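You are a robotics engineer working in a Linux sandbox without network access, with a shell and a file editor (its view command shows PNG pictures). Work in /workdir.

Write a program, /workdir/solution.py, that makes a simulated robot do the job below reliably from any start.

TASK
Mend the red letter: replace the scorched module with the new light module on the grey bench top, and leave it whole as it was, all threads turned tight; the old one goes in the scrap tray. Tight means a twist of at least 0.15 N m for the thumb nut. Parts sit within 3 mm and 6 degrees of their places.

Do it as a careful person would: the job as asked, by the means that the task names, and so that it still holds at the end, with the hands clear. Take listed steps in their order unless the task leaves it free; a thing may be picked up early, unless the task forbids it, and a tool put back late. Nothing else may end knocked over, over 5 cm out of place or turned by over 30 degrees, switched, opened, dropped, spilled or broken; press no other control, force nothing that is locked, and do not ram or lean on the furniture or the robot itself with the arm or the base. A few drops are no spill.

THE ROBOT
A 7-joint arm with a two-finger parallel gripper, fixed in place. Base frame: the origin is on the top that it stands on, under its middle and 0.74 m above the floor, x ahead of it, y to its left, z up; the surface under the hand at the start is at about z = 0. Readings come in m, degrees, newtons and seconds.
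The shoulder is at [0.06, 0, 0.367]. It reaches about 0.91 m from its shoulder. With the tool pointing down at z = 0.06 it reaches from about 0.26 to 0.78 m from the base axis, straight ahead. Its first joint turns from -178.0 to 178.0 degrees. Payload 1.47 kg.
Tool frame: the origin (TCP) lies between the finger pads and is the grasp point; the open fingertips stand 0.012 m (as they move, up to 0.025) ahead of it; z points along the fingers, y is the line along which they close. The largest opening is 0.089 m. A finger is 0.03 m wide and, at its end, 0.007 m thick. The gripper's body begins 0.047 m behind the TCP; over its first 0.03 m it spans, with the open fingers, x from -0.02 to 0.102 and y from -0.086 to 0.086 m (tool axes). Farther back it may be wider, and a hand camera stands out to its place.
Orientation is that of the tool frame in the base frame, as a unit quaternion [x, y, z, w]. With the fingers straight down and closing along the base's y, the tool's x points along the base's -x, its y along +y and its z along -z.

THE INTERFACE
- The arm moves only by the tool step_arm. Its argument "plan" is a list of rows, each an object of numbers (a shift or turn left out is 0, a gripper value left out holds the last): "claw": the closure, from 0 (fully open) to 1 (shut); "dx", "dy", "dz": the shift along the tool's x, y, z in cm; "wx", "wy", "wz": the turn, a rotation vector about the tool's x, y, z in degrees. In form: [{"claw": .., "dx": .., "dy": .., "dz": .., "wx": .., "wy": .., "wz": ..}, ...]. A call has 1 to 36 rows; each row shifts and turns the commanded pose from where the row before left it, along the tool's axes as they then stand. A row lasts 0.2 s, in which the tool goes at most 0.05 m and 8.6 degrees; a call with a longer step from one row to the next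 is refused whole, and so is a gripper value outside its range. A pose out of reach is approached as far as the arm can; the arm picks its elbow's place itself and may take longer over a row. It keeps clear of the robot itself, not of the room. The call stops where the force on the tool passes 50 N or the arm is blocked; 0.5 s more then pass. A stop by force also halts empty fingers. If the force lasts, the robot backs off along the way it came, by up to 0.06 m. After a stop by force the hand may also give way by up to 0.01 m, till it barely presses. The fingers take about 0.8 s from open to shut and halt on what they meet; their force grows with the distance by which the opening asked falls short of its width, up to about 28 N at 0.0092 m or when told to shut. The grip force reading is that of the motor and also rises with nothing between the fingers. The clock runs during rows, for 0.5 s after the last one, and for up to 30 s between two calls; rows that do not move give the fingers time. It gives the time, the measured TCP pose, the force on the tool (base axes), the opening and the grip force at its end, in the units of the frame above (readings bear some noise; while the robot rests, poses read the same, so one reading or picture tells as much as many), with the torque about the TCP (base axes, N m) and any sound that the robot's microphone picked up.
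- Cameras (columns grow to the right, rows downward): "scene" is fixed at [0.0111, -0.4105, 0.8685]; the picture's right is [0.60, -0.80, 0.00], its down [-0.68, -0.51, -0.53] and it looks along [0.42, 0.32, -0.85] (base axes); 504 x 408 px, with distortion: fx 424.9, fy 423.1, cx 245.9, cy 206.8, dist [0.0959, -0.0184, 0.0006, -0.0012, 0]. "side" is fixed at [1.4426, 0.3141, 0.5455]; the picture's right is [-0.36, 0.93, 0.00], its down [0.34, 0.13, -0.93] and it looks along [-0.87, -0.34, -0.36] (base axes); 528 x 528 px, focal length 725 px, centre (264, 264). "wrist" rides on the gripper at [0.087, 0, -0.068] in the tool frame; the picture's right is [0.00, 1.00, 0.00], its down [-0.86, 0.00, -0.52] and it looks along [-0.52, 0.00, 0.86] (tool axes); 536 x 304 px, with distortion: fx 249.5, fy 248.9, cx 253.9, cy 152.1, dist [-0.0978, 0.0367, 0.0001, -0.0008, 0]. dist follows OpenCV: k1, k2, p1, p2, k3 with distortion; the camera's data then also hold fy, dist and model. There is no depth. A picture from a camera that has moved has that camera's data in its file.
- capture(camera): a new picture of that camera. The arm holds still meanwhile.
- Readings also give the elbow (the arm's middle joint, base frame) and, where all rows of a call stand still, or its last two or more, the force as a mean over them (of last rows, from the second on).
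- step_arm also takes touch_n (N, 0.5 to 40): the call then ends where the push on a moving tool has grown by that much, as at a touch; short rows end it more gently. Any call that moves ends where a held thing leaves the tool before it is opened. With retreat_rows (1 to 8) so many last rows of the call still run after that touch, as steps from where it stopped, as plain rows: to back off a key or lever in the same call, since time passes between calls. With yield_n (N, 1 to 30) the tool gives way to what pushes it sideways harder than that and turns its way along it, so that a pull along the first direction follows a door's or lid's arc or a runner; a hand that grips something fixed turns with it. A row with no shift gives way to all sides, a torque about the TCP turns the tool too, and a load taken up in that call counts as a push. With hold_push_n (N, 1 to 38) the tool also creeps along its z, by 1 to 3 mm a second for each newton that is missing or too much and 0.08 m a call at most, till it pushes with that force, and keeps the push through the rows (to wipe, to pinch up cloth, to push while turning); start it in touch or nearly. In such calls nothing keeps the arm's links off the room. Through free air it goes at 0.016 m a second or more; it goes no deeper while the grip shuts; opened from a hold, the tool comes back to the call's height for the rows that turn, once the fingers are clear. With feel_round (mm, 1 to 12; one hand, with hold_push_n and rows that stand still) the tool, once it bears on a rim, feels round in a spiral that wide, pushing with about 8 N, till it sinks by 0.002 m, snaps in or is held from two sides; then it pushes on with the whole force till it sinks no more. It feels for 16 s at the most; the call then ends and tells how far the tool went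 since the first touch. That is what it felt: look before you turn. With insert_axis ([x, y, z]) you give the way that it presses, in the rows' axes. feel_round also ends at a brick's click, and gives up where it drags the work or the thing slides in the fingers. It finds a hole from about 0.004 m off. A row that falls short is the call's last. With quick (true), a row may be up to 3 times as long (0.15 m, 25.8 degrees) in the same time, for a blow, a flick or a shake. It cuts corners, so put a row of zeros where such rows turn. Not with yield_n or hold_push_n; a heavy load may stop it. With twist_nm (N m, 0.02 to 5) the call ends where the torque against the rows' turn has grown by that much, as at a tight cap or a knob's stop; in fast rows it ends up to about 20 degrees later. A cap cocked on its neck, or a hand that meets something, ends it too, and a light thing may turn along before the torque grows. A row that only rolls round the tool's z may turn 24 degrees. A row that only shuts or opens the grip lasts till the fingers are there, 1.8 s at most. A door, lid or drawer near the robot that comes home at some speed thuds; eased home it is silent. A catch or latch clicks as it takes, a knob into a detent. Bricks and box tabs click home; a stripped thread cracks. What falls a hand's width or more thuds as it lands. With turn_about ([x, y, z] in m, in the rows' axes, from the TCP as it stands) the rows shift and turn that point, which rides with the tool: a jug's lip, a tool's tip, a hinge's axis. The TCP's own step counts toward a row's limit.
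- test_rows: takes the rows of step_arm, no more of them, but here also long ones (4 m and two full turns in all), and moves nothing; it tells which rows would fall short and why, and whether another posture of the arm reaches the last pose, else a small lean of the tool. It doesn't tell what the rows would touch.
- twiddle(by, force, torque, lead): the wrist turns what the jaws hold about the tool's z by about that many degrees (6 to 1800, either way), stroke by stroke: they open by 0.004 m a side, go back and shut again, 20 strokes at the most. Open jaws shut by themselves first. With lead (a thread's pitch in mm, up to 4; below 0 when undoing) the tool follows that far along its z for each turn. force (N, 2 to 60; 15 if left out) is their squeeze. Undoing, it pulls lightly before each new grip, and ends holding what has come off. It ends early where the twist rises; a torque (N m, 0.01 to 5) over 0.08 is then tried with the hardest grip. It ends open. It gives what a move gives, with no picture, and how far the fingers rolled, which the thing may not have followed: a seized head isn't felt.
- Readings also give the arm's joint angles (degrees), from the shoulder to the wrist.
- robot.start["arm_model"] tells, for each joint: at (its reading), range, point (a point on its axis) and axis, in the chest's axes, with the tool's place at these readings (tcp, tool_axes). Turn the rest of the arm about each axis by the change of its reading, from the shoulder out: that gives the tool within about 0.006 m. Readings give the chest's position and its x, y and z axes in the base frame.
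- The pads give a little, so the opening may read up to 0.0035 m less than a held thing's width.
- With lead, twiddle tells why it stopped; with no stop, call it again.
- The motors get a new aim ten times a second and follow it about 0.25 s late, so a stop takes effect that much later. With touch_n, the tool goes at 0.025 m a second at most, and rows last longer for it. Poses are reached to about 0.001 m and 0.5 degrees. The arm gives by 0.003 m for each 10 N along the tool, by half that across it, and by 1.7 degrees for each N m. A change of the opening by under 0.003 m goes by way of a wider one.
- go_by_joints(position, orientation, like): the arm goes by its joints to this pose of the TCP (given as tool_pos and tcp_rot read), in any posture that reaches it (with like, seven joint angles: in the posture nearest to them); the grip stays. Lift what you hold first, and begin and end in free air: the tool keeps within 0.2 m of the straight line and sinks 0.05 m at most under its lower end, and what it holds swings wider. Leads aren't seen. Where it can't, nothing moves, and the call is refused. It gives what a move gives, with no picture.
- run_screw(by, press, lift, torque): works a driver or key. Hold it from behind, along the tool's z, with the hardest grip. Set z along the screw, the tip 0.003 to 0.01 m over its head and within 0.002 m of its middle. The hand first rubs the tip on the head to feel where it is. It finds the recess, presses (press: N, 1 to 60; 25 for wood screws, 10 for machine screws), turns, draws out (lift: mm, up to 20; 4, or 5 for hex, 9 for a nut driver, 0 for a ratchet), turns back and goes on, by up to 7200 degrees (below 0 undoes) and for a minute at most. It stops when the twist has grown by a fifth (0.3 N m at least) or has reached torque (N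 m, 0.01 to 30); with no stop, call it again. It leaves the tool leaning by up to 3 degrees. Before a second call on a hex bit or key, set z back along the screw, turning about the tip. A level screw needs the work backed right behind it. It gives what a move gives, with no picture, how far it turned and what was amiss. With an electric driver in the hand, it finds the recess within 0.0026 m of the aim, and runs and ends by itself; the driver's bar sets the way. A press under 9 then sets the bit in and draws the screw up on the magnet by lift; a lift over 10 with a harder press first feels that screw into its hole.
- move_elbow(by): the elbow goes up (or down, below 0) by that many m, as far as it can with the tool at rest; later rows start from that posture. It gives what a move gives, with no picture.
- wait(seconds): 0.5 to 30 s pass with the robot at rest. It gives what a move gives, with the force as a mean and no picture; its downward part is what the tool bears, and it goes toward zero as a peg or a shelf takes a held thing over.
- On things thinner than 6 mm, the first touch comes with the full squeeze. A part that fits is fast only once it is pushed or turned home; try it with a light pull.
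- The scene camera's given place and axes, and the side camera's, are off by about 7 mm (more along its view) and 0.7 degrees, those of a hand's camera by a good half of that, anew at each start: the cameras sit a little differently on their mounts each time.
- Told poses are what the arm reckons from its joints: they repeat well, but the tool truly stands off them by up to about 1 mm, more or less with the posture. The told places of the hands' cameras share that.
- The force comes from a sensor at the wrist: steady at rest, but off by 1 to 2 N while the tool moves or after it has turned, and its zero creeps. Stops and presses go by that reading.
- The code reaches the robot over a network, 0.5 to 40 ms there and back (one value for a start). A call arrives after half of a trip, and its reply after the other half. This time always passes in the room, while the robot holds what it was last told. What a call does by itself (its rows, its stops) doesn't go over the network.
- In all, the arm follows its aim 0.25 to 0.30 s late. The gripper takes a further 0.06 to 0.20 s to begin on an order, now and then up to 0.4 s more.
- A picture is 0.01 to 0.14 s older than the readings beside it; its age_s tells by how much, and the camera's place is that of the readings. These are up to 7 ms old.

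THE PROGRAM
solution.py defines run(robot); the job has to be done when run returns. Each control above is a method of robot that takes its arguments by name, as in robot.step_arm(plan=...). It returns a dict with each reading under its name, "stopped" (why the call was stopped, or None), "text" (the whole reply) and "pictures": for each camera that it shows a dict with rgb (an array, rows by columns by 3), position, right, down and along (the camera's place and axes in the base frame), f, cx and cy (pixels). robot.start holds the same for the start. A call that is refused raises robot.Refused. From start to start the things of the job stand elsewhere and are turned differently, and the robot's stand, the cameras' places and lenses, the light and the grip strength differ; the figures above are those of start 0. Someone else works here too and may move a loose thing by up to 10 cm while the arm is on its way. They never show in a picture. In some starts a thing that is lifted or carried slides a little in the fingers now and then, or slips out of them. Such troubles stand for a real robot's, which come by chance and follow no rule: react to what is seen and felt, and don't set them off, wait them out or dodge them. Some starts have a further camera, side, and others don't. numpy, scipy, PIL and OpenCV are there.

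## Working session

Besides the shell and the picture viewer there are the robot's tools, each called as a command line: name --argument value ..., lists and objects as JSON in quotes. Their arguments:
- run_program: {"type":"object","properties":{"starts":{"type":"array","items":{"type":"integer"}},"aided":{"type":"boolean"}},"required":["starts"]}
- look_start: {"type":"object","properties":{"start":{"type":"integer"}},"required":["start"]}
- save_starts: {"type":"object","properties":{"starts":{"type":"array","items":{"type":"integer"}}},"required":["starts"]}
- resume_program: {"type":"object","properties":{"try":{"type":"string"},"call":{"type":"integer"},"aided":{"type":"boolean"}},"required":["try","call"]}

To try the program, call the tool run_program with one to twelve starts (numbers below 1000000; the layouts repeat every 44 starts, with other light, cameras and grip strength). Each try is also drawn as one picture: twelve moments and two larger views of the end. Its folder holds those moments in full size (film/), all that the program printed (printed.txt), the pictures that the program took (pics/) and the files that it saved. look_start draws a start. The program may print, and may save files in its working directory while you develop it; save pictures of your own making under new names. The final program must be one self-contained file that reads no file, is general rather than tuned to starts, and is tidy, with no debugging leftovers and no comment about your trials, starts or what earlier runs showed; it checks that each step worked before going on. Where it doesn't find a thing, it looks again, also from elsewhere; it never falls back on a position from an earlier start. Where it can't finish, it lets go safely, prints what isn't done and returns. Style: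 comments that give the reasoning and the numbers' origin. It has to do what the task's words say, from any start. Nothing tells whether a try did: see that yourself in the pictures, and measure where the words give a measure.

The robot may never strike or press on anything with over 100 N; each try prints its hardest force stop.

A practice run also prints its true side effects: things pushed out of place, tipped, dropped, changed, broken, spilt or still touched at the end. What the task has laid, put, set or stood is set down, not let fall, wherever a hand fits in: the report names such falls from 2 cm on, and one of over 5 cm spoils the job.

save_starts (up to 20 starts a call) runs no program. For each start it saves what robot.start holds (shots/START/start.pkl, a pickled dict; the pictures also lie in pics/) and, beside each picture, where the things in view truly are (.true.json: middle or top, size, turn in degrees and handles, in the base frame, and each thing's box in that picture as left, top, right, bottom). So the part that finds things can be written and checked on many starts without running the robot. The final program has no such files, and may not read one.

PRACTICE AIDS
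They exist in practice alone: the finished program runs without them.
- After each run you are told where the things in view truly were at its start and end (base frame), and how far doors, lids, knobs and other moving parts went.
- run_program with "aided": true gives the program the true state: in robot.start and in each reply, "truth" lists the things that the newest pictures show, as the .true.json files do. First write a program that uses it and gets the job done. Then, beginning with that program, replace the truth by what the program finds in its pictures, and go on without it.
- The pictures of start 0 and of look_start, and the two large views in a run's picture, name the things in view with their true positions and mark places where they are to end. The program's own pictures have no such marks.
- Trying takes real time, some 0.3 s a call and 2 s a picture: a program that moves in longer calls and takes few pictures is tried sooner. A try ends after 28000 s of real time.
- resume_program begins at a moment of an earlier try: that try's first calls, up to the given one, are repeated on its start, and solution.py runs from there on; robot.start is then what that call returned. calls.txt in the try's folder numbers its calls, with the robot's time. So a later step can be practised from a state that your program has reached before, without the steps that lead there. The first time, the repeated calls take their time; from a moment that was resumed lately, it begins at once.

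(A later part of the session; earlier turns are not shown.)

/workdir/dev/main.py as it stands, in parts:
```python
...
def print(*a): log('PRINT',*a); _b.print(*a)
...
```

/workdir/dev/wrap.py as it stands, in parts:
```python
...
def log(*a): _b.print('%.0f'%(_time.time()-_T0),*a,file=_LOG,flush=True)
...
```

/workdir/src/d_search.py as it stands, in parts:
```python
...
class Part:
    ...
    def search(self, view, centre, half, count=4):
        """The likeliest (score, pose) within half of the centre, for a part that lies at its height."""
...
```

```bash
cd /workdir && python dev/tw2.py 034 3000 | head -1; cat dev/tw2.py; cat dev/lg.sh; ls runs/034_start405; wc runs/034_start405/log.txt; cat runs/034_start405/printed.txt | tail -5
```

```text
start405 || W 2 3 3 3 4 5 4 5 6 5 7 7 7 8 7 W 2 4 4 3 3 5 5 4 5 6 6 4 6 7 7 W 3 3 2 4 3 5 4 4 5 7 6 7 8 7 8 W 2 2 2 3 2 4 4 5 4 3 5 7 7 6 6 W 3 1 3 3 3 4 5 5 6 7 5 7 7 7 8 W 3 3 4 4 5 5 6 6 5 6 7 7 8 8 9 W 3 2 4 4 4 4 5 5 6 6 7 7 7 8 8 W -1 2 3 2 4 3 5 4 6 4 6 5 6 6 5 W 2 3 1 3 4 5 5 6 5 5 5 6 7 8 8 W 2 3 4 4 3 5 4 5 5 6 6 6 7 8 8 W 1 4 5 3 4 5 4 7 5 6 6 8 7 7 8 W 2 2 1 4 4 3 4 4 5 6 6 6 5 6 5 W 9 7 13 8 14 19 18 18 30 || W 2 3 2 4 3 3 5 5 5 5 5 7 6 6 6 W 3 3 3 3 5 4 4 4 3 6 3 4 7 8 6 W 5 8 15 16 18 22 20 24 28
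import sys,re,glob
for d in sorted(glob.glob(f'/workdir/runs/{sys.argv[1]}_*')):
    out=[];on=0
    for l in open(d+'/log.txt'):
        if '>> screw_down' in l: out.append('||')
        elif '>> wring' in l: on=1; out.append('W')
        elif on and re.search(r'#\d+ step n=1 ',l): out.append('%.0f'%(100*eval(re.search(r' T (\[.*?\])',l)[1])[2]))
        else: on=0
    print(d.split('/')[-1][4:],' '.join(out)[:int(sys.argv[2]) if len(sys.argv)>2 else 300])
#!/bin/bash
# lg.sh run from to : compact log
sed -e "s/{'stopped': .stopped in row \([0-9]*\): the force on the tool changed.*/STOP\1/" -e "s/{'stopped': .stopped in row \([0-9]*\): the \(torque\|twist\).*/TWIST\1/" -e 's/ q \[[^]]*\]//' -e 's/, /,/g' -e 's/^[0-9]* //' runs/$1/log.txt | grep -v "cap wrist\|^  File\|^      *[~^]" | awk -v a="$2" -v b="$3" '/^#[0-9]+/{n=substr($1,2)+0} n>=a && n<=b' | cut -c1-${4:-170}
calls.txt
film
film.png
log.txt
loose_0211.pkl
mount.pkl
pics
printed.txt
s_0003.pkl
s_0005.pkl
s_0007.pkl
s_0009.pkl
s_0011.pkl
s_0013.pkl
s_0015.pkl
s_0017.pkl
s_0019.pkl
s_0021.pkl
s_0023.pkl
s_0025.pkl
s_0027.pkl
s_0031.pkl
s_0067.pkl
s_0073.pkl
s_0076.pkl
s_0079.pkl
s_0115.pkl
s_0121.pkl
s_0125.pkl
s_0127.pkl
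s_0129.pkl
s_0131.pkl
s_0133.pkl
s_0137.pkl
s_0143.pkl
s_0148.pkl
s_0154.pkl
s_0157.pkl
s_0161.pkl
s_0166.pkl
s_0171.pkl
s_0177.pkl
s_0180.pkl
s_0182.pkl
s_0186.pkl
s_0192.pkl
s_0197.pkl
s_0203.pkl
s_0206.pkl
s_0211.pkl
s_0215.pkl
s_0217.pkl
s_0219.pkl
s_0221.pkl
s_0228.pkl
s_0230.pkl
s_0232.pkl
s_0235.pkl
s_0239.pkl
s_0244.pkl
s_0250.pkl
s_0257.pkl
s_0260.pkl
s_0264.pkl
s_0269.pkl
s_0274.pkl
s_0284.pkl
s_0287.pkl
s_0296.pkl
s_0301.pkl
s_0306.pkl
s_0313.pkl
s_0316.pkl
s_0320.pkl
s_0325.pkl
s_0330.pkl
s_0566.pkl
s_0568.pkl
s_0571.pkl
s_0577.pkl
s_0582.pkl
s_0658.pkl
s_0660.pkl
solution.py
  1020  20198 108620 runs/034_start405/log.txt
The letter is mended.
```

```bash
cd /workdir && cat src/i_job.py
```

```text
# ---------------------------------------------------------------- the job

# The nut is bored out over its first 3 mm, so it rides on the stud's end at this height.
# From there it takes 6 turns of 1 mm pitch to reach the shell.
NUT_LEAD_IN, PITCH = 0.003, 0.001
NUT_FREE = STUD_TOP - NUT_LEAD_IN
THREAD = 360 * (NUT_FREE - SHELL_TOP) / PITCH
# Twists: one that a free nut doesn't take; the 0.15 N m asked, with the 0.03 by which a reading may be off;
# and the one aimed for, at which a weak grip slips.
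STIFF, TIGHT, AMPLE = 0.1, 0.18, 0.24
# Free places on the plaque, clear of the fingers that grip shell and plate.
NUT_RESTS = ((0.065, 0.085), (0.065, 0.025), (0.025, 0.060), (0.025, 0.100))
# The plate is parked across the crook of the shell, where the fingertips have room to pass it.
# Its centre of mass then lies 0.02 within its supports.
ACROSS_SHELL = flat(-0.0114, -0.0466, SHELL_HEIGHT, -165)
# The task allows 3 mm and 6 degrees; a little is kept back for the error of measuring.
SEAT_SHIFT, SEAT_TURN = 0.0026, 5
ATTEMPTS = 6


def roll_rows(angle, per_row=ROW_ROLL):
    count = max(1, int(np.ceil(abs(angle) / per_row)))
    return [{"wz": float(angle / count)} for _ in range(count)]


class Job:
    def __init__(self, robot):
        self.scene = Scene()
        self.arm = Arm(robot, self.scene.room)
        self.eyes = Eyes(self.arm, self.scene)
        self.hand = Hand(self.arm, self.eyes, self.scene)
        self.letter, self.cradle = self.scene.letter, None
        self.sweeps = (180, 120, 60, 30)

    def steps(self):
        scene = self.scene
        return [("find the letter", self.eyes.survey),
                ("take off the first thumb nut", partial(self.take_off_nut, scene.nuts[0])),
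                ("take off the second thumb nut", partial(self.take_off_nut, scene.nuts[1])),
                ("take off the shell", self.take_off_shell),
                ("take off the reflector plate", self.take_off_plate),
                ("put the scorched module in the scrap tray", self.scrap_old_module),
                ("fit the new module", self.fit_new_module),
                ("put back the reflector plate", self.put_back_plate),
                ("put back the shell", self.put_back_shell),
                ("screw the first thumb nut tight", partial(self.put_back_nut, scene.nuts[0], STUDS[0])),
                ("screw the second thumb nut tight", partial(self.put_back_nut, scene.nuts[1], STUDS[1])),
                ("check the finished letter", self.check_letter)]

    # ------------------------------------------------------------ moving a thing, whatever befalls it

    def transfer(self, thing, base, put):
        """Pick the thing up and call put, until that tells that it lies on the base as it should."""
        for _ in range(ATTEMPTS):
            try:
                if self.fetch(thing) and put():
                    return
                if self.hand.thing is thing:
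                    # Either it or the base isn't where it is thought to be: begin afresh with an empty hand.
                    self.put_aside(thing)
                    self.eyes.find_again(base)
            except Lost:
                # A slip is noticed up to a second late, by when the tool may have gone on by 0.2.
                back = change(self.arm.pose, self.arm.before)[0]
                thing.pose = changed(thing.pose, back * 0.1 / max(norm(back), 0.2))
                self.hand.let_go()
                self.eyes.find_loose(thing)
            except OutOfReach:
                if not self.on_stud(thing):
                    raise
                # The arm has less room than foreseen: leave the nut on its stud, and go on with shorter strokes.
                self.sweeps = self.sweeps[1:] or self.sweeps
                self.hand.let_go()
                thing.hand_to(self.letter)
        raise Trouble(f"the {thing.part.name} couldn't be brought to its place")

    def fetch(self, thing):
        """Get the thing into the hand, upright and in its proper grip; tells whether that worked."""
        for _ in range(ATTEMPTS):
            if self.on_stud(thing):
                if self.unscrew(thing):
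                    return True
                continue
            try:
                if tilt_of(thing.pose) < (2 if thing.part.small else max(LEANS)):
                    if self.hand.pick(thing, GRIPS[thing.part], TOO_TIGHT / 2 if thing.part.small else TOO_TIGHT):
                        return True
                    continue
            except OutOfReach:
                pass
            if not thing.part.small:
                raise Trouble(f"the {thing.part.name} lies where it can't be gripped")
            scrap = thing.part is SCORCHED_MODULE
            if self.hand.pick(thing, leaning_grips(thing, not scrap)):
                if scrap:
                    return True
                self.put_aside(thing)
        return False

    def put_aside(self, thing):
        """Set the held thing on the bare bench, with room for the fingers beside it; tells whether it is upright."""
        for margin in (0.07, 0.03) if thing.part.small else (0.04, 0.022):
            if self.hand.set_down(None, self.places_aside(thing, margin)):
                return thing.upright
        raise Trouble(f"there is no free place for the {thing.part.name}")

    def places_aside(self, thing, margin):
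        outline, yaws = thing.part.shape.points, range(-180, 180, 30)
        if thing.part is RED_SHELL:
            outline = np.vstack([outline, apply(ACROSS_SHELL, PLATE.points)])
        if not thing.part.small:
            return self.scene.free_places(thing, outline, yaws, margin)
        # A small thing is set down as upright as the hand can lean; it topples the rest of the way.
        held = min((down(0, 0, 0, 0) @ turn(y=lean) @ thing.seat for lean in LEANS), key=tilt_of)
        return [Place(spot.seat @ turn(z=yaw) @ self.resting(thing, held), spot.cost)
                for spot in self.scene.free_places(thing, outline, [0], margin)[:6] for yaw in yaws]

    @staticmethod
    def resting(thing, pose):
        """The same attitude, with the thing's middle over the origin and its lowest corner on the ground."""
        return shift(*-apply(pose, thing.part.middle)[:2], -apply(pose, thing.part.corners)[:, 2].min()) @ pose

    def seat(self, thing, seats, above, mouth):
        """Put the held thing into one of its seats on the letter; tells whether it then sits right."""
        place = self.hand.bring(self.letter, [Place(seat) for seat in seats], above)
        if place is None or not self.hand.insert(place.seat, mouth, 0.002):
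            return False
        self.hand.release(self.letter, self.letter.pose @ place.seat)
        step, rotation = change(thing.seat, place.seat)
        return norm(step) < SEAT_SHIFT and norm(rotation) < SEAT_TURN

    # ------------------------------------------------------------ the thumb nuts

    def on_stud(self, thing):
        seat = inv(self.letter.pose) @ thing.pose
        return (thing.part is THUMB_NUT and tilt_of(seat) < 45 and SHELL_TOP - 0.003 < seat[2, 3] < STUD_TOP + 0.002
                and min(apart(seat, shift(*stud)) for stud in STUDS) < 0.004)

    def new_grip(self, angle, lower=0.0):
        """Let go of the nut, roll back by that angle and grip it again, that much lower."""
        lowering = [{"dz": float(100 * lower)}] if lower > 0.001 else []
        self.arm.roll([opening(NUT_WIDTH + 0.008), *lowering, *roll_rows(angle), opening(0)])
        if self.arm.gap < NUT_WIDTH - 0.005:
            raise Lost("the thumb nut fell off its stud")

    def unscrew(self, nut):
        """Turn a nut off its stud and hold it just above; tells whether it could be gripped.

        The first stroke is a half one: gripped anew across it, the nut is centred both ways.
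        """
        nut.pose = flat(*nut.pose[:3, 3], yaw_of(nut.pose))
        grip = self.hand.grasp(nut, [upright_grip(0, 0, NUT_TIPS, roll, NUT_WIDTH, cost, -sweep)
                                     for roll, sweep, cost in strokes(self.sweeps)])
        if grip is None:
            return False
        angle, to_go = grip.sweep / 2, 360 * (NUT_FREE - nut.pose[2, 3]) / PITCH
        while to_go > -1.2 * THREAD:
            # The hand rises after the nut, never before it, so that it presses the loose plaque down.
            rise = PITCH * np.clip(to_go, 0, -angle) / 360
            self.arm.roll([*roll_rows(angle), {"dz": float(-100 * rise)}])
            nut.pose, to_go = raised(nut.pose, rise), to_go + angle
            if to_go < -120 and self.lifts_off():
                nut.pose = self.arm.pose @ inv(grip.pose)
                self.hand.take_over(nut)
                return True
            self.new_grip(-angle)
            angle = grip.sweep
        raise Trouble("the thumb nut doesn't come off")

    def lifts_off(self):
        """Pull at the gripped nut, with less than the letter weighs; tells whether it came off."""
        low = self.arm.pose
        for _ in range(3):
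            if not self.arm.feel(raised(low, 2 * NUT_LEAD_IN), 3, 0.001):
                return True
            # A stop with no pull on the hand is only the nut springing free of the stud's side.
            if self.arm.pull > 2:
                break
        self.arm.move(low)
        return False

    def screw_down(self, sweep):
        """Turn the held nut down its stud; tells whether it went all the way and is tight."""
        angle, turned = sweep / 2, 0
        slid = self.hand.thing.seat[2, 3] - GRIPS[THUMB_NUT][0].pose[2, 3]
        while turned < 2 * THREAD:
            sink, first = PITCH * np.clip(THREAD - turned, 0, angle) / 360, yaw_of(self.arm.pose)
            # A stop comes late, so the last turn is made slowly and stops sooner.
            per_row, limit = (ROW_ROLL, 1.5 * STIFF) if turned < THREAD - 400 else (10, STIFF)
            stiff = self.arm.roll([{"dz": float(100 * sink)}, *roll_rows(angle, per_row)], twist_nm=limit)
            if stiff:
                angle = wrap(first - yaw_of(self.arm.pose) - 90) + 90
            self.new_grip(-angle, slid)
            angle, turned, slid = sweep, turned + angle, 0
            if stiff:
                # Tight well before its thread ends, it is cocked and must not be forced.
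                home = turned > THREAD - 540
                twist, rolled = self.wring(AMPLE if home else TIGHT, min(sweep, 45))
                if twist > TIGHT:
                    return home
                self.new_grip(-rolled)
                turned += rolled
        return False

    def wring(self, enough, angle):
        """Roll on until the nut takes that twist, by that angle at most. Gives the highest twist, and the roll.

        After a long roll the reading may be off by 0.1, and after a stop the wrist springs back.
        So this goes by small steps, and reads at rest.
        """
        twist, rolled = 0, 0
        while twist <= enough and rolled < angle:
            self.arm.roll(roll_rows(3))
            twist, rolled = max(twist, self.arm.twist), rolled + 3
        return twist, rolled

    def take_off_nut(self, nut):
        def put():
            rests = [flat(x, y, PLAQUE_TOP, yaw) for x, y in NUT_RESTS for yaw in range(0, 360, 45)]
            free = [Place(rest) for rest in rests if all(
                apart(self.letter.pose @ rest, other.pose) > 0.05 for other in self.scene.nuts if other is not nut)]
            return self.hand.set_down(self.letter, free) and nut.upright

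        self.eyes.sight_letter()
        self.transfer(nut, self.letter, put)

    def put_back_nut(self, nut, stud):
        def put():
            place = self.hand.bring(self.letter, [Place(flat(*stud, NUT_FREE, roll), cost, sweep)
                                                  for roll, sweep, cost in strokes(self.sweeps)], 0.025)
            if place is None or not self.hand.insert(place.seat, NUT_LEAD_IN, NUT_LEAD_IN / 2):
                return False
            tight = self.screw_down(place.sweep)
            seat = shift(*stud, SHELL_TOP if tight else NUT_FREE)
            self.hand.release(self.letter, self.letter.pose @ seat)
            return tight and norm(change(nut.seat, seat)[0]) < SEAT_SHIFT

        self.eyes.sight_letter()
        self.transfer(nut, self.letter, put)

    # ------------------------------------------------------------ shell, plate and modules

    def take_off_shell(self):
        self.eyes.take_overview()
        self.eyes.sight_letter()
        self.eyes.map_bench()
        self.transfer(self.scene.shell, None, partial(self.put_aside, self.scene.shell))

    def take_off_plate(self):
        plate, shell = self.scene.plate, self.scene.shell
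        self.eyes.sight_letter()
        self.transfer(plate, shell, lambda: self.hand.set_down(shell, [Place(ACROSS_SHELL)]) and plate.upright)

    def find_scorched(self):
        view = self.eyes.sight_letter()
        top = lifted(np.vstack([oblong(0.03, 0.014), oblong(0.012, 0.014)]), MODULE_HEIGHT)
        shades = [np.median(view.colours(view.project(apply(module.pose, top)))) for module in self.scene.modules]
        if min(shades) > 0.6 * np.median(shades):
            raise Trouble("no module looks scorched")
        old = self.scene.modules[np.argmin(shades)]
        old.part, self.cradle = SCORCHED_MODULE, old.seat
        return old

    def scrap_old_module(self):
        def in_tray():
            x, y, z = apply(inv(tray.pose) @ old.pose, old.part.middle)
            return abs(x) < TRAY_LENGTH / 2 - TRAY_FLOOR and abs(y) < TRAY_WIDTH / 2 - TRAY_FLOOR and z < TRAY_HEIGHT

        def put():
            places = [Place(flat(0, 0, TRAY_FLOOR, yaw) @ self.resting(old, old.pose)) for yaw in range(0, 360, 30)]
            return self.hand.set_down(tray, places) and in_tray()

        tray = self.scene.tray
        self.eyes.find_on_bench(tray)
        old = self.find_scorched()
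        try:
            self.transfer(old, tray, put)
        except OutOfReach:
            # Where it has slipped into a corner of the tray, the fingers have no room, and no need.
            if not (self.hand.empty and in_tray()):
                raise

    def fit_new_module(self):
        module, seats = self.scene.new_module, [self.cradle, self.cradle @ turn(z=180)]
        self.eyes.find_on_bench(module)
        self.transfer(module, self.letter, partial(self.seat, module, seats, 0.025, CRADLE_TOP - BOARD_TOP))

    def put_back_plate(self):
        plate, mouth = self.scene.plate, STUD_TOP - PLATE_SEAT
        self.eyes.sight_letter()
        self.transfer(plate, self.letter, partial(self.seat, plate, [shift(z=PLATE_SEAT)], mouth + SAG, mouth))

    def put_back_shell(self):
        # The studs meet the holes in its top when it is 0.014 over the plaque.
        shell, above = self.scene.shell, STUD_TOP - PLAQUE_TOP + SAG
        self.eyes.sight_letter()
        self.transfer(shell, self.letter, partial(self.seat, shell, [shift(z=PLAQUE_TOP)], above, 0.014))

    def check_letter(self):
        view, shell = self.eyes.sight_letter(), self.scene.shell
        if not self.eyes.confirm(view, shell) or apart(shell.pose, self.letter.pose) > 0.003:
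            raise Trouble("the shell isn't seen in its place")
        for stud in STUDS:
            # Where a lamp is mirrored in its top, only the rim keeps its colour.
            rim = apply(self.letter.pose, lifted(circle(*stud, NUT_FACE_RADIUS), SHELL_TOP + NUT_HEIGHT))
            if view.shows(rim).all() and yellowness(view.colours(view.project(rim))).max() < 0.3:
                raise Trouble("a thumb nut isn't seen on its stud")

    def give_up(self):
        """Leave nothing in the hand: what it holds goes on the bench, or else on what is under it."""
        with suppress(Trouble, self.arm.robot.Refused):
            if not self.hand.empty and not self.on_stud(self.hand.thing):
                self.put_aside(self.hand.thing)
        self.hand.let_go()


def run(robot):
    job = Job(robot)
    steps = job.steps()
    for done, (_, step) in enumerate(steps):
        try:
            step()
        except (Trouble, robot.Refused) as trouble:
            print(f"Stopped, because {trouble}. Not done: {'; '.join(name for name, _ in steps[done:])}.")
            try:
                job.give_up()
            except (Trouble, robot.Refused) as further:
                print(f"The hand couldn't be drawn back, because {further}.")
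            return
    print("The letter is mended.")
```

```bash
cd /workdir && dev/lg.sh 034_start405 330 400 170 | grep -v "step n=1 " | head -50; echo ...; dev/lg.sh 034_start405 520 570 170 | grep -v "step n=1 " | head -40
```

```text
#331 step n=3 t598 (395.6 402.5 108.5 y179.9 t0.0) F [0.01,0.07,-0.62] T [0.0,-0.01,0.01] g22.8/28 
#332 step touch_n=4 n=5 t600 (395.0 403.0 89.3 y-179.5 t0.0) F [0.2,0.2,0.1] T [-0.02,0.03,0.0] g22.8/28 
#333 step n=3 t601 (395.1 403.3 89.2 y179.9 t0.0) F [-0.02,0.05,-0.23] T [0.01,0.0,0.0] g22.8/28 
#334 step touch_n=2 n=8 t604 (395.4 403.3 83.7 y179.9 t0.0) F [0.2,0.0,0.1] T [-0.01,0.0,0.01] g22.8/28 STOP8
>> screw_down
#335 step twist_nm=0.15000000000000002 n=5 t605 (395.2 403.1 83.5 y89.9 t0.2) F [-3.0,-2.1,-3.4] T [0.16,-0.45,0.09] g22.8/28 
#336 step n=6 t608 (395.0 403.5 83.3 y179.7 t0.3) F [-0.1,-0.3,0.0] T [-0.05,0.01,0.0] g22.8/27 
#337 step twist_nm=0.15000000000000002 n=9 t610 (395.1 403.6 83.0 y68.0 t0.1) F [-3.9,-2.6,-4.3] T [0.17,-0.53,0.12] g22.8/28 TWIST7
#338 step n=7 t613 (394.9 403.5 82.7 y179.7 t0.2) F [-0.5,-0.4,0.1] T [0.01,0.03,0.03] g22.4/28 
>> wring
#354 step n=4 t629 (395.1 403.7 83.9 y179.7 t0.3) F [-0.7,-1.2,2.4] T [-0.02,0.04,0.02] g22.8/28 
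#355 step twist_nm=0.15000000000000002 n=9 t631 (395.0 403.7 83.6 y65.2 t0.2) F [-3.7,-2.4,-3.7] T [0.18,-0.57,0.13] g22.8/28 TWIST7
#356 step n=7 t634 (394.9 404.0 83.9 y179.4 t0.3) F [0.1,-0.3,0.6] T [-0.02,0.0,0.02] g22.8/28 
>> wring
#372 step n=4 t648 (395.2 404.1 83.4 y179.3 t0.4) F [-0.2,-0.3,0.7] T [-0.02,-0.03,0.02] g22.8/28 
#373 step twist_nm=0.15000000000000002 n=9 t652 (395.1 403.8 83.2 y19.1 t0.1) F [-3.7,-3.4,-4.7] T [0.23,-0.58,0.13] g22.8/28 TWIST9
#374 step n=9 t655 (395.6 404.1 83.5 y179.4 t0.1) F [0.9,-1.1,1.0] T [0.03,0.0,0.03] g22.4/28 
>> wring
#390 step n=4 t669 (395.3 404.2 83.2 y179.5 t0.3) F [0.5,0.5,0.0] T [0.01,0.03,0.03] g22.8/28 
#391 step twist_nm=0.15000000000000002 n=9 t673 (394.6 404.0 82.7 y1.1 t0.2) F [-4.7,-2.1,-5.1] T [0.22,-0.61,0.15] g22.8/28 TWIST9
#392 step n=10 t676 (394.3 403.9 82.4 y180.0 t0.3) F [0.3,0.1,0.2] T [-0.02,0.01,0.02] g22.8/28 
>> wring
...
#534 step n=4 t833 (396.5 404.3 79.2 y-179.0 t0.1) F [2.7,-0.3,-0.3] T [0.01,-0.01,0.02] g22.4/28 
#535 step twist_nm=0.1 n=19 t836 (395.0 404.1 79.1 y116.2 t0.4) F [-2.1,-2.0,-2.5] T [0.09,-0.36,0.06] g22.4/28 TWIST8
#536 step n=5 t838 (395.4 404.6 79.6 y-178.9 t0.4) F [0.7,1.3,0.3] T [-0.03,0.01,0.01] g22.8/28 
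>> wring
#552 step n=4 t852 (394.5 404.2 78.8 y-178.9 t0.3) F [-1.4,0.7,0.1] T [-0.02,-0.01,0.02] g22.8/28 
#553 step twist_nm=0.1 n=19 t854 (394.5 404.1 78.7 y134.5 t0.4) F [-2.1,-1.0,-1.9] T [0.04,-0.24,0.0] g22.8/28 TWIST7
#554 step n=5 t857 (394.5 404.2 78.6 y-178.5 t0.3) F [0.1,-0.3,0.3] T [0.0,0.0,0.02] g22.8/28 
>> wring
>> release letter(314.2 355.1 -0.0 y-90.0 t0.0)
#565 step n=5 t867 (394.7 404.0 118.7 y154.2 t0.1) F [-1.03,-0.9,-0.96] T [0.06,-0.14,0.04] g36.5/0 
   confirm letter (314.2 355.1 -0.0 y-90.0 t0.0) -> (312.8 355.6 -0.0 y-89.6 t0.0) share 1.00 
   confirm thumb nut (394.9 404.1 50.0 y-89.6 t0.0) -> (395.3 403.8 50.0 y-89.6 t0.0) share 0.81 
>> put_back_nut thumb nut(339.0 293.7 10.0 y90.4 t0.0)
>> sight_letter
   plan_rows n24 cost 0.04 worst 0.00 opt 0 0.3s
#567 step n=6 t869 (312.1 354.9 170.2 y154.2 t0.2) F [-1.15,-0.95,-1.03] T [0.04,-0.13,0.04] g36.5/0 
   search red shell 0.77(317.8 355.6 10.0 y-90.3 t0.0) 0.2s
   fit ['SHELL'] (317.8 355.6 10.0 y-90.3 t0.0) -> (315.0 354.8 10.0 y-89.5 t0.0) 0.98
   fit ['PLAQUE'] (312.8 355.6 0.0 y-89.6 t0.0) -> (314.0 354.9 -0.0 y-89.6 t0.0) 1.00
   fit ['PLAQUE'] (315.0 354.8 0.0 y-89.5 t0.0) -> (314.0 354.9 -0.0 y-89.6 t0.0) 1.00
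>> transfer thumb nut(340.3 293.0 10.0 y90.4 t0.0) letter(314.0 354.9 -0.0 y-89.6 t0.0)
>> fetch thumb nut(340.3 293.0 10.0 y90.4 t0.0)
>> pick thumb nut(340.3 293.0 10.0 y90.4 t0.0)
>> grasp thumb nut(340.3 293.0 10.0 y90.4 t0.0)
   plan_rows n12 cost 0.05 worst 0.00 opt 2 0.2s
#569 step n=7 t872 (339.8 293.4 78.0 y150.6 t0.2) F [-1.12,-0.75,-1.34] T [0.07,-0.19,0.05] g36.5/0 
#570 test_rows {'n': 2} {}
   confirm thumb nut (340.3 293.0 10.0 y90.4 t0.0) -> (339.5 290.5 10.0 y90.4 t0.0) share 0.91 
```

```bash
cd /workdir && cat > dev/tw3.py <<'E'
import sys,re,glob
for r in sys.argv[1:]:
  for d in sorted(glob.glob(f'/workdir/runs/{r}_*')):
    out=[];on=0;ws=[];nw=0;rel=0;sd=0
    try: L=open(d+'/log.txt').readlines()
    except: continue
    for l in L:
        if '>> screw_down' in l: nw=0; sd=1
        elif '>> wring' in l: on=1; ws=[]; nw+=1
        elif on and re.search(r'#\d+ step n=1 ',l): ws.append(eval(re.search(r' T (\[.*?\])',l)[1])[2])
        elif '>> release' in l and sd: rel=1; on=0; sd=0
        elif rel and re.search(r'#\d+ step',l):
            b=eval(re.search(r' T (\[.*?\])',l)[1])[2]; rel=0
            if ws: out.append('n%d k%d peak %.2f bias %.2f net %.2f'%(nw,len(ws),max(ws),b,max(ws)-b))
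        else: on=0
    print(d.split('/')[-1],' | '.join(out))
E
python dev/tw3.py 026 027 028 029 030 031 032 033 034; grep -n "twist" src/f_arm.py
```

```text
026_start224 n1 k4 peak 0.25 bias 0.01 net 0.24 | n1 k3 peak 0.29 bias 0.00 net 0.29
026_start226 n1 k11 peak 0.29 bias -0.01 net 0.30 | n1 k7 peak 0.30 bias 0.01 net 0.29
026_start229 n1 k11 peak 0.28 bias 0.00 net 0.28 | n1 k10 peak 0.25 bias 0.00 net 0.25
026_start233 n1 k5 peak 0.25 bias 0.01 net 0.24 | n1 k11 peak 0.31 bias 0.00 net 0.31
026_start239 n1 k12 peak 0.29 bias -0.01 net 0.30 | n1 k14 peak 0.29 bias -0.01 net 0.30
026_start241 n1 k9 peak 0.27 bias 0.00 net 0.27 | n1 k10 peak 0.25 bias 0.00 net 0.25
026_start244 n1 k10 peak 0.25 bias -0.01 net 0.26 | n0 k10 peak 0.25 bias 0.02 net 0.23 | n1 k11 peak 0.27 bias -0.01 net 0.28
026_start247 n1 k11 peak 0.26 bias 0.00 net 0.26 | n1 k7 peak 0.26 bias 0.00 net 0.26
026_start248 n1 k11 peak 0.26 bias 0.00 net 0.26
026_start249 n1 k10 peak 0.25 bias -0.01 net 0.26 | n1 k8 peak 0.25 bias -0.01 net 0.26
026_start252 n1 k8 peak 0.25 bias -0.01 net 0.26 | n1 k9 peak 0.32 bias 0.00 net 0.32
026_start258 n1 k9 peak 0.25 bias 0.01 net 0.24 | n1 k8 peak 0.26 bias 0.00 net 0.26
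027_start72 
028_start265 n1 k11 peak 0.26 bias -0.02 net 0.28 | n1 k3 peak 0.25 bias -0.01 net 0.26
028_start266 n1 k10 peak 0.25 bias 0.01 net 0.24 | n1 k9 peak 0.27 bias 0.00 net 0.27
028_start283 n1 k10 peak 0.26 bias 0.00 net 0.26 | n1 k15 peak 0.21 bias -0.01 net 0.22 | n1 k8 peak 0.32 bias 0.00 net 0.32
028_start286 n1 k4 peak 0.30 bias -0.01 net 0.31 | n1 k9 peak 0.28 bias 0.00 net 0.28
028_start292 
028_start295 n1 k4 peak 0.26 bias -0.01 net 0.27 | n1 k5 peak 0.25 bias 0.02 net 0.23
028_start299 n1 k9 peak 0.25 bias 0.00 net 0.25 | n1 k9 peak 0.28 bias 0.01 net 0.27 | n1 k7 peak 0.33 bias 0.01 net 0.32
028_start301 n1 k9 peak 0.27 bias 0.01 net 0.26 | n1 k10 peak 0.28 bias 0.01 net 0.27
028_start303 n1 k10 peak 0.26 bias 0.00 net 0.26 | n1 k10 peak 0.25 bias -0.02 net 0.27
028_start304 n1 k6 peak 0.26 bias 0.01 net 0.25 | n1 k9 peak 0.27 bias 0.00 net 0.27
028_start307 n1 k11 peak 0.25 bias 0.00 net 0.25 | n1 k15 peak 0.24 bias -0.01 net 0.25
028_start336 n1 k11 peak 0.26 bias 0.00 net 0.26 | n1 k9 peak 0.28 bias 0.01 net 0.27
030_start292 n1 k11 peak 0.28 bias -0.01 net 0.29 | n1 k11 peak 0.36 bias 0.00 net 0.36
030_start352 n1 k11 peak 0.27 bias 0.00 net 0.27 | n1 k10 peak 0.27 bias 0.00 net 0.27
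030_start355 n1 k2 peak 0.27 bias 0.00 net 0.27 | n1 k12 peak 0.31 bias 0.00 net 0.31
030_start357 n1 k12 peak 0.29 bias 0.00 net 0.29 | n1 k13 peak 0.25 bias 0.00 net 0.25
030_start359 n1 k8 peak 0.27 bias 0.00 net 0.27 | n1 k10 peak 0.29 bias 0.02 net 0.27
030_start360 n1 k12 peak 0.31 bias -0.01 net 0.32 | n1 k10 peak 0.28 bias -0.01 net 0.29
030_start362 n1 k10 peak 0.25 bias -0.01 net 0.26 | n1 k12 peak 0.28 bias -0.01 net 0.29
030_start363 n1 k12 peak 0.28 bias 0.00 net 0.28 | n1 k9 peak 0.27 bias -0.01 net 0.28
030_start364 n1 k13 peak 0.34 bias 0.01 net 0.33 | n1 k2 peak 0.25 bias 0.00 net 0.25
030_start366 n1 k3 peak 0.25 bias 0.01 net 0.24 | n1 k11 peak 0.30 bias -0.03 net 0.33
030_start367 n1 k12 peak 0.32 bias -0.01 net 0.33 | n1 k13 peak 0.33 bias 0.00 net 0.33
030_start368 n1 k10 peak 0.25 bias 0.00 net 0.25 | n1 k7 peak 0.27 bias 0.00 net 0.27
031_start369 n1 k7 peak 0.26 bias 0.00 net 0.26 | n1 k12 peak 0.25 bias 0.01 net 0.24
031_start370 n1 k7 peak 0.27 bias 0.00 net 0.27 | n1 k12 peak 0.26 bias 0.01 net 0.25
031_start372 n1 k10 peak 0.28 bias 0.00 net 0.28 | n1 k8 peak 0.28 bias 0.00 net 0.28
031_start375 n1 k9 peak 0.31 bias 0.01 net 0.30 | n1 k8 peak 0.26 bias 0.00 net 0.26
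031_start377 n1 k2 peak 0.25 bias 0.00 net 0.25 | n1 k10 peak 0.27 bias 0.03 net 0.24
031_start378 n1 k11 peak 0.31 bias 0.00 net 0.31 | n1 k11 peak 0.25 bias 0.01 net 0.24
031_start382 
031_start385 n1 k9 peak 0.25 bias 0.00 net 0.25 | n1 k13 peak 0.28 bias 0.00 net 0.28
031_start386 n1 k10 peak 0.29 bias 0.00 net 0.29 | n1 k13 peak 0.33 bias 0.01 net 0.32
031_start388 n1 k10 peak 0.32 bias 0.00 net 0.32 | n1 k9 peak 0.32 bias 0.00 net 0.32
031_start393 n1 k9 peak 0.27 bias 0.01 net 0.26 | n1 k12 peak 0.28 bias 0.02 net 0.26
031_start394 n1 k11 peak 0.25 bias 0.00 net 0.25 | n1 k13 peak 0.38 bias 0.00 net 0.38
032_start352 n1 k7 peak 0.30 bias 0.00 net 0.30 | n1 k11 peak 0.25 bias 0.00 net 0.25
032_start355 n1 k11 peak 0.29 bias 0.00 net 0.29 | n1 k12 peak 0.26 bias 0.01 net 0.25
032_start357 n1 k12 peak 0.30 bias 0.00 net 0.30 | n1 k11 peak 0.28 bias 0.00 net 0.28
032_start359 n1 k11 peak 0.27 bias 0.01 net 0.26 | n1 k9 peak 0.27 bias 0.01 net 0.26
032_start360 n1 k10 peak 0.29 bias -0.01 net 0.30 | n1 k12 peak 0.30 bias 0.01 net 0.29
032_start363 n1 k11 peak 0.26 bias -0.01 net 0.27 | n1 k11 peak 0.26 bias -0.01 net 0.27
032_start364 n1 k10 peak 0.28 bias 0.00 net 0.28 | n1 k13 peak 0.32 bias 0.00 net 0.32
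032_start367 n1 k11 peak 0.26 bias -0.01 net 0.27 | n1 k12 peak 0.27 bias 0.00 net 0.27
032_start372 n1 k9 peak 0.25 bias 0.00 net 0.25 | n1 k10 peak 0.27 bias 0.00 net 0.27
032_start377 n1 k2 peak 0.26 bias 0.00 net 0.26 | n1 k3 peak 0.27 bias 0.00 net 0.27
032_start382 n1 k9 peak 0.25 bias 0.00 net 0.25 | n1 k10 peak 0.31 bias -0.01 net 0.32
032_start385 n1 k10 peak 0.27 bias 0.00 net 0.27 | n1 k10 peak 0.31 bias -0.01 net 0.32
033_start400 n1 k11 peak 0.29 bias 0.00 net 0.29 | n1 k15 peak 0.22 bias 0.00 net 0.22
033_start401 n1 k7 peak 0.32 bias 0.01 net 0.31 | n1 k12 peak 0.26 bias 0.01 net 0.25
033_start402 n1 k10 peak 0.32 bias 0.00 net 0.32 | n1 k11 peak 0.25 bias 0.00 net 0.25
033_start405 n19 k10 peak 0.26 bias 0.04 net 0.22 | n17 k11 peak 0.25 bias 0.04 net 0.21
033_start406 n1 k11 peak 0.30 bias 0.01 net 0.29 | n1 k11 peak 0.26 bias 0.00 net 0.26
033_start409 n1 k2 peak 0.28 bias 0.00 net 0.28 | n1 k6 peak 0.27 bias -0.01 net 0.28
033_start410 n1 k5 peak 0.26 bias 0.00 net 0.26 | n1 k10 peak 0.27 bias 0.01 net 0.26
033_start412 n1 k11 peak 0.28 bias 0.00 net 0.28 | n1 k10 peak 0.25 bias 0.00 net 0.25
033_start413 n1 k10 peak 0.26 bias 0.00 net 0.26 | n1 k10 peak 0.26 bias 0.00 net 0.26
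033_start415 n1 k11 peak 0.28 bias 0.00 net 0.28 | n1 k6 peak 0.26 bias 0.00 net 0.26
033_start418 
033_start424 
034_start405 n13 k9 peak 0.30 bias 0.04 net 0.26 | n3 k9 peak 0.28 bias 0.04 net 0.24
034_start418 n1 k12 peak 0.28 bias 0.00 net 0.28 | n1 k7 peak 0.31 bias 0.00 net 0.31
034_start424 n1 k11 peak 0.27 bias 0.00 net 0.27 | n1 k10 peak 0.28 bias 0.00 net 0.28
034_start427 n1 k11 peak 0.30 bias 0.00 net 0.30 | n1 k6 peak 0.25 bias 0.00 net 0.25
034_start434 n1 k9 peak 0.26 bias 0.01 net 0.25 | n1 k4 peak 0.30 bias 0.00 net 0.30
034_start439 n1 k9 peak 0.25 bias 0.02 net 0.23 | n1 k4 peak 0.27 bias 0.02 net 0.25
034_start440 n1 k7 peak 0.27 bias 0.00 net 0.27 | n1 k9 peak 0.27 bias 0.00 net 0.27
034_start441 n1 k6 peak 0.32 bias 0.00 net 0.32 | n1 k10 peak 0.25 bias 0.00 net 0.25
034_start442 n1 k11 peak 0.27 bias 0.01 net 0.26 | n1 k7 peak 0.27 bias 0.00 net 0.27
034_start447 n1 k11 peak 0.28 bias 0.00 net 0.28 | n1 k6 peak 0.33 bias 0.01 net 0.32
034_start451 n1 k10 peak 0.26 bias 0.00 net 0.26 | n1 k10 peak 0.28 bias -0.01 net 0.29
034_start468 n1 k8 peak 0.31 bias 0.00 net 0.31 | n1 k7 peak 0.28 bias 0.00 net 0.28
110:        self.pull, self.twist = -reply["ft_force"][2], reply["wrist_torque"][2]
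```

```bash
cd /workdir && cat src/f_arm.py
```

```text
# ---------------------------------------------------------------- moving

# Just under what a row may do, and what a call may hold.
ROW_STEP, ROW_TURN, ROW_ROLL, ROWS_PER_CALL = 0.04, 8.0, 23.0, 36
FULL_GAP = 0.0887
# The arm follows its aim late: after two more rows it stands within 0.1 mm of where it stays.
SETTLE = [{"dz": 0.0}] * 2
# With the TCP this high, the fingers and what they hold pass 0.01 above the letter.
# Shell and plate go higher, since they may slide or tip that far and still be held.
TRAVEL_HEIGHT, SAG = 0.105, 0.03
# In a move by the joints the tool must keep near a straight line, which it does over this many degrees.
SWING_STAGE = 50
# Where the arm may change its posture: the TCP's height, and its least distance from the arm's axis.
STATIONS = np.array([(height, radius) for height in (0.17, 0.24, 0.32) for radius in (0.24, 0.36)])

# A way to an option: a path of rows, and then perhaps a change of posture and an onward path.
Plan = namedtuple("Plan", "cost strain option path posture onward", defaults=[None] * 4)


def line(a, b, step=ROW_STEP, angle=ROW_TURN):
    """Evenly spaced poses after a, up to b."""
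    way, rotation = change(a, b)
    count = int(max(1, np.ceil(norm(way) / step), np.ceil(norm(rotation) / angle)))
    return [changed(a, way * k / count, rotation * k / count) for k in range(1, count + 1)]


def through(poses, step=ROW_STEP, angle=ROW_TURN):
    return [pose for a, b in zip(poses, poses[1:]) for pose in line(a, b, step, angle)]


def at_least(pose, z):
    return at_height(pose, max(z, pose[2, 3]))


def lean_of(tool):
    """The rotation vector by which a tool is off pointing straight down."""
    return change(down(0, 0, 0, yaw_of(tool)), tool)[1]


def drawn_back(pose, z):
    """The tool moved back along its fingers until it is that high.

    A leaning tool rights itself meanwhile, just so that the wrist goes straight up and needs no more room.
    """
    back = max(0, z - pose[2, 3]) / -pose[2, 2]
    return changed(pose @ shift(z=-back), 0, -lean_of(pose) * back / WRIST)


def crossings(a, b, last_joint):
    """Ways from a to b: straight, round the arm's axis, or in a wider bow; rolling either way."""
    (near, first), (far, second) = bearing(a[:3, 3]), bearing(b[:3, 3])
    leans = lean_of(a), lean_of(b)
    short = wrap(yaw_of(b) - yaw_of(a))
    length = norm(b[:3, 3] - a[:3, 3])
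    curves = ((0, 0), (0.5, 0), (1, 0), (1, 0.4 * min(length, 0.2)))
    for roll in (short, short - np.copysign(360, short)):
        # The last joint takes up nearly all of a roll, and ends at 175 degrees.
        if abs(last_joint + second - first - roll) > 230:
            continue
        for round_share, bow in curves if length > 0.05 else curves[:1]:
            count = int(max((1 + round_share) * length / ROW_STEP,
                            (abs(roll) + norm(leans[1] - leans[0])) / ROW_TURN)) + 1
            path = []
            for t in np.arange(1, count + 1) / count:
                radius = near + t * (far - near) + bow * np.sin(np.pi * t)
                point = a[:3, 3] + t * (b[:3, 3] - a[:3, 3])
                on_arc = apply(flat(*SHOULDER[:2], point[2], first + t * (second - first)), (radius, 0, 0))
                point += round_share * (on_arc - point)
                path.append(changed(down(*point, yaw_of(a) + t * roll), 0, leans[0] + t * (leans[1] - leans[0])))
            yield path


def rows_along(path):
    rows = []
    for a, b in zip(path, path[1:]):
        step, rotation = change(np.eye(4), inv(a) @ b)
        rows.append(dict(zip(("dx", "dy", "dz", "wx", "wy", "wz"), map(float, (*step * 100, *rotation)))))
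    return rows


def opening(gap):
    """The row that asks the fingers for this gap."""
    return {"claw": float(np.clip(1 - gap / FULL_GAP, 0, 1))}


def unhindered(stopped):
    if stopped:
        raise Trouble(f"the arm was stopped ({stopped})")


class Arm:
    """The robot's calls, with the readings that they leave."""

    def __init__(self, robot, room):
        self.robot, self.body, self.room = robot, Body(robot.start), room
        # Corrections for the wrist camera's told place, and for the tool's readings.
        self.mount, self.correction = np.eye(4), np.eye(4)
        # Balls in the tool's frame for what is held.
        self.load = np.zeros((0, 4))
        # The tool now, and before the last call.
        self.pose = self.before = None
        self.read(robot.start)
        self.home = at_least(self.pose, STATIONS[:, 0].max())

    def read(self, reply):
        self.before, self.pose = self.pose, self.correction @ shift(*reply["tool_pos"])
        self.pose[:3, :3] = Rotation.from_quat(reply["tcp_rot"]).as_matrix()
        self.joints, self.gap = np.array(reply["joint angles"]), reply["finger_gap"]
        # The downward force on the tool, and the torque against a clockwise turn as seen from above.
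        self.pull, self.twist = -reply["ft_force"][2], reply["wrist_torque"][2]
        stopped = reply["stopped"] or ""
        if "left the tool" in stopped:
            raise Lost("what was held slipped out of the fingers")
        if "out of reach" in reply["text"] or "robot's body" in stopped:
            raise OutOfReach("the arm fell short of a pose")
        return stopped

    def run_rows(self, rows, **limits):
        """Gives the reason if the rows were stopped, else None."""
        for first in range(0, len(rows), ROWS_PER_CALL):
            stopped = self.read(self.robot.step_arm(plan=rows[first:first + ROWS_PER_CALL], **limits))
            if stopped:
                return stopped
        return None

    def follow(self, path):
        unhindered(self.run_rows(rows_along([self.pose, *path]) + SETTLE))

    def move(self, *goals, step=ROW_STEP):
        """Go in straight lines through free air."""
        self.follow(through([self.pose, *goals], step))

    def aloft(self, pose):
        """The pose drawn back to the travel height."""
        return drawn_back(pose, TRAVEL_HEIGHT + SAG * (len(self.load) > 0))

    def rise(self):
        if self.pose[2, 3] < self.aloft(self.pose)[2, 3] - 0.002:
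            self.move(self.aloft(self.pose), step=0.02)

    def move_exactly(self, goal):
        """The arm goes in steps of 1 mm and 0.5 degrees: correct until the nearest step is reached."""
        for _ in range(4):
            self.move(goal)
            step, rotation = change(self.pose, goal)
            if np.abs(step[:2]).max() < 0.0005 and abs(rotation[2]) < 0.3:
                break

    def feel(self, goal, force, step=0.002):
        """Go slowly to the goal, or until the push has grown by that force; tells whether it did."""
        stopped = self.run_rows(rows_along([self.pose, *line(self.pose, goal, step)]), touch_n=force)
        if stopped and "blocked" in stopped:
            raise Trouble(f"the arm was stopped ({stopped})")
        return bool(stopped)

    def roll(self, rows, **limits):
        """Run rows that roll the tool on the spot; where they run out of room, go back out of the corner."""
        first = self.pose
        try:
            return self.run_rows(rows, **limits)
        except OutOfReach:
            self.move(first)
            raise

    def rub(self):
        """Press lightly while spiralling out by 2 mm and in again, so that what stands on a rim finds its hole."""
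        spiral = [self.pose @ shift(*apply(turn(z=1080 * t), (0.002 * np.sin(np.pi * t), 0, 0)))
                  for t in np.linspace(0, 1, 25)]
        self.run_rows(rows_along(spiral), hold_push_n=3)

    def open_to(self, gap):
        if abs(gap - self.gap) > 0.002:
            self.run_rows([opening(gap)])

    def look(self, camera="wrist"):
        picture = self.robot.capture(camera=camera)["pictures"][camera]
        return View(picture, self.mount, self.pose, self.gap) if camera == "wrist" else View(picture)

    def way_out(self, pose, height, least_radius):
        """The path into the open: up to that height, and that far or more from the arm's axis."""
        back = self.aloft(pose)
        radius, direction = bearing(back[:3, 3])
        outwards = apply(turn(z=direction), (max(0, least_radius - radius), 0, 0))
        return through([pose, back, at_least(changed(back, outwards), height)], 0.02)

    def plan_rows(self, options, hand):
        """The best way by rows: across, and in from the travel height."""
        ways = []
        for index, (poses, _) in enumerate(options):
            end, work = self.aloft(poses[0]), through(poses, 0.02, 15)
            ways += [(index, across + line(end, poses[0], 0.02), work)
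                     for across in crossings(self.pose, end, self.joints[6])]
        if not ways:
            return Plan(np.inf, np.inf)
        worst, mean, _ = self.body.trace(self.joints, [path + work for _, path, work in ways], hand, self.room)
        costs = worst + mean + [options[index][1] + 0.01 * len(path) for index, path, _ in ways]
        index, path, _ = ways[costs.argmin()]
        return Plan(costs.min(), worst[costs.argmin()], index, path)

    def arrivals(self, options, hand, stations):
        """Plans that begin in a posture at one of the stations, and lead to an option by rows."""
        works = [through([poses[0], *poses], 0.02, 15) for poses, _ in options]
        postures = self.body.postures([work[0] for work in works])
        indices, postures = np.repeat(np.arange(len(options)), postures.shape[1]), postures.reshape(-1, 7)
        worst, mean, _ = self.body.trace(postures, [works[i] for i in indices], hand, self.room)
        # A short swing is preferred, and a forearm that isn't rolled, from which most places are reached.
        costs = (np.array([cost for _, cost in options])[indices] + EASY
                 + 0.002 * np.abs(postures - self.joints).max(1) + 0.004 * np.abs(postures[:, 4]))
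        chosen = np.repeat(np.argsort(costs + worst + mean)[:50], len(stations))
        outs = [self.way_out(works[indices[k]][0], *stations[n % len(stations)]) for n, k in enumerate(chosen)]
        # Traced outwards, each posture gives the one from which rows should lead back to it.
        _, _, postures = self.body.trace(postures[chosen], outs, hand, self.room)
        worst, mean, _ = self.body.trace(postures, [out[::-1] + works[i] for out, i in zip(outs, indices[chosen])],
                                         hand, self.room)
        return [Plan(costs[k] + mean[n] + 0.01 * len(outs[n]), worst[n], indices[k], None, postures[n],
                     outs[n][::-1] + works[indices[k]][:1]) for n, k in enumerate(chosen)]

    def plan_joints(self, options, hand, stations=STATIONS):
        """The best way with a change of posture, which is made from one station to another."""
        def room(points):
            return np.minimum(self.room(points), points[..., 2] - SHELL_TOP - NUT_HEIGHT) - 0.02

        arrivals, plans = self.arrivals(options, hand, stations), []
        postures = np.array([plan.posture for plan in arrivals])
        paths = [self.way_out(self.pose, *station) for station in stations]
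        for path, leaving, _, left in zip(paths, *self.body.trace(self.joints, paths, hand, self.room)):
            swinging = np.max([self.body.strain(left + t * (postures - left), hand, room, by_rows=False)
                               for t in np.linspace(0, 1, 24)[1:]], 0)
            for plan, strain in zip(arrivals, swinging):
                strain = max(strain, leaving, plan.strain)
                plans.append(plan._replace(cost=plan.cost + strain + 0.01 * len(path), strain=strain, path=path))
        return min(plans, key=lambda plan: plan.cost)

    def go(self, options, limit=TOO_TIGHT):
        """Go to the first pose of the best option, in a posture fit for its further poses.

        An option is a list of poses and a cost for choosing it. Gives the index of the one chosen.
        """
        hand = np.vstack([hand_balls(self.gap), self.load])
        try:
            return self.go_directly(list(options), hand, limit)
        except OutOfReach:
            if min(plan.strain for plan in self.arrivals(options, hand, STATIONS)) > limit:
                raise
        self.unwind(hand)
        return self.go_directly(list(options), hand, limit)

    def go_directly(self, options, hand, limit):
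        """The arm may place its elbow otherwise than foreseen, or refuse: then plan anew from where it is."""
        for attempt in range(5):
            self.rise()
            plans = [] if attempt else [self.plan_rows(options, hand)]
            if attempt or plans[0].strain > EASY or plans[0].cost > min(cost for _, cost in options) + 2 * EASY:
                plans.append(self.plan_joints(options, hand, STATIONS + 0.025 * attempt))
            # A cramped posture has to be left, by a way that is no worse than it.
            bound = max(limit, self.body.strain(self.joints[None], hand, self.room)[0] + EASY)
            plans = [plan for plan in plans if plan.strain < bound]
            if plans:
                with suppress(OutOfReach, self.robot.Refused):
                    index = self.carry_out(min(plans, key=lambda plan: plan.cost))
                    poses, cost = options[index]
                    if self.reaches(poses[1:]):
                        return index
                    options[index] = poses, cost + TOO_TIGHT
        raise OutOfReach("the arm has no room for the move")

    def unwind(self, hand):
        """In a corner the arm has no room to change its posture: go where it began, and take a plain one there."""
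        options = [([self.home @ turn(z=roll)], 0) for roll in range(0, 360, 45)]
        for planner in (self.plan_rows, self.plan_joints):
            plan = planner(options, hand)
            if plan.strain < TOO_TIGHT:
                with suppress(OutOfReach, self.robot.Refused):
                    self.carry_out(plan)

    def reaches(self, poses):
        """Whether the arm itself finds that rows would take it through these poses."""
        return not poses or "fall short" not in self.robot.test_rows(plan=rows_along([self.pose, *poses]))["text"]

    def carry_out(self, plan):
        self.follow(plan.path)
        if plan.posture is not None:
            self.swing(self.joints, plan.posture)
            self.follow(line(self.pose, plan.onward[0]) + plan.onward[1:])
        return plan.option

    def swing(self, first, last):
        """Go by the joints from one posture to another. With a load, only short stages may be accepted."""
        span, goal = np.abs(last - first)[:6].max(), self.body.tools(self.body.frames(last[None]))[0]
        if span < SWING_STAGE:
            orientation = Rotation.from_matrix(goal[:3, :3]).as_quat()
            try:
                return unhindered(self.read(self.robot.go_by_joints(
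                    position=goal[:3, 3].tolist(), orientation=orientation.tolist(), like=last.tolist())))
            except self.robot.Refused:
                if span < SWING_STAGE / 4:
                    raise
        self.swing(first, (first + last) / 2)
        return self.swing((first + last) / 2, last)
```

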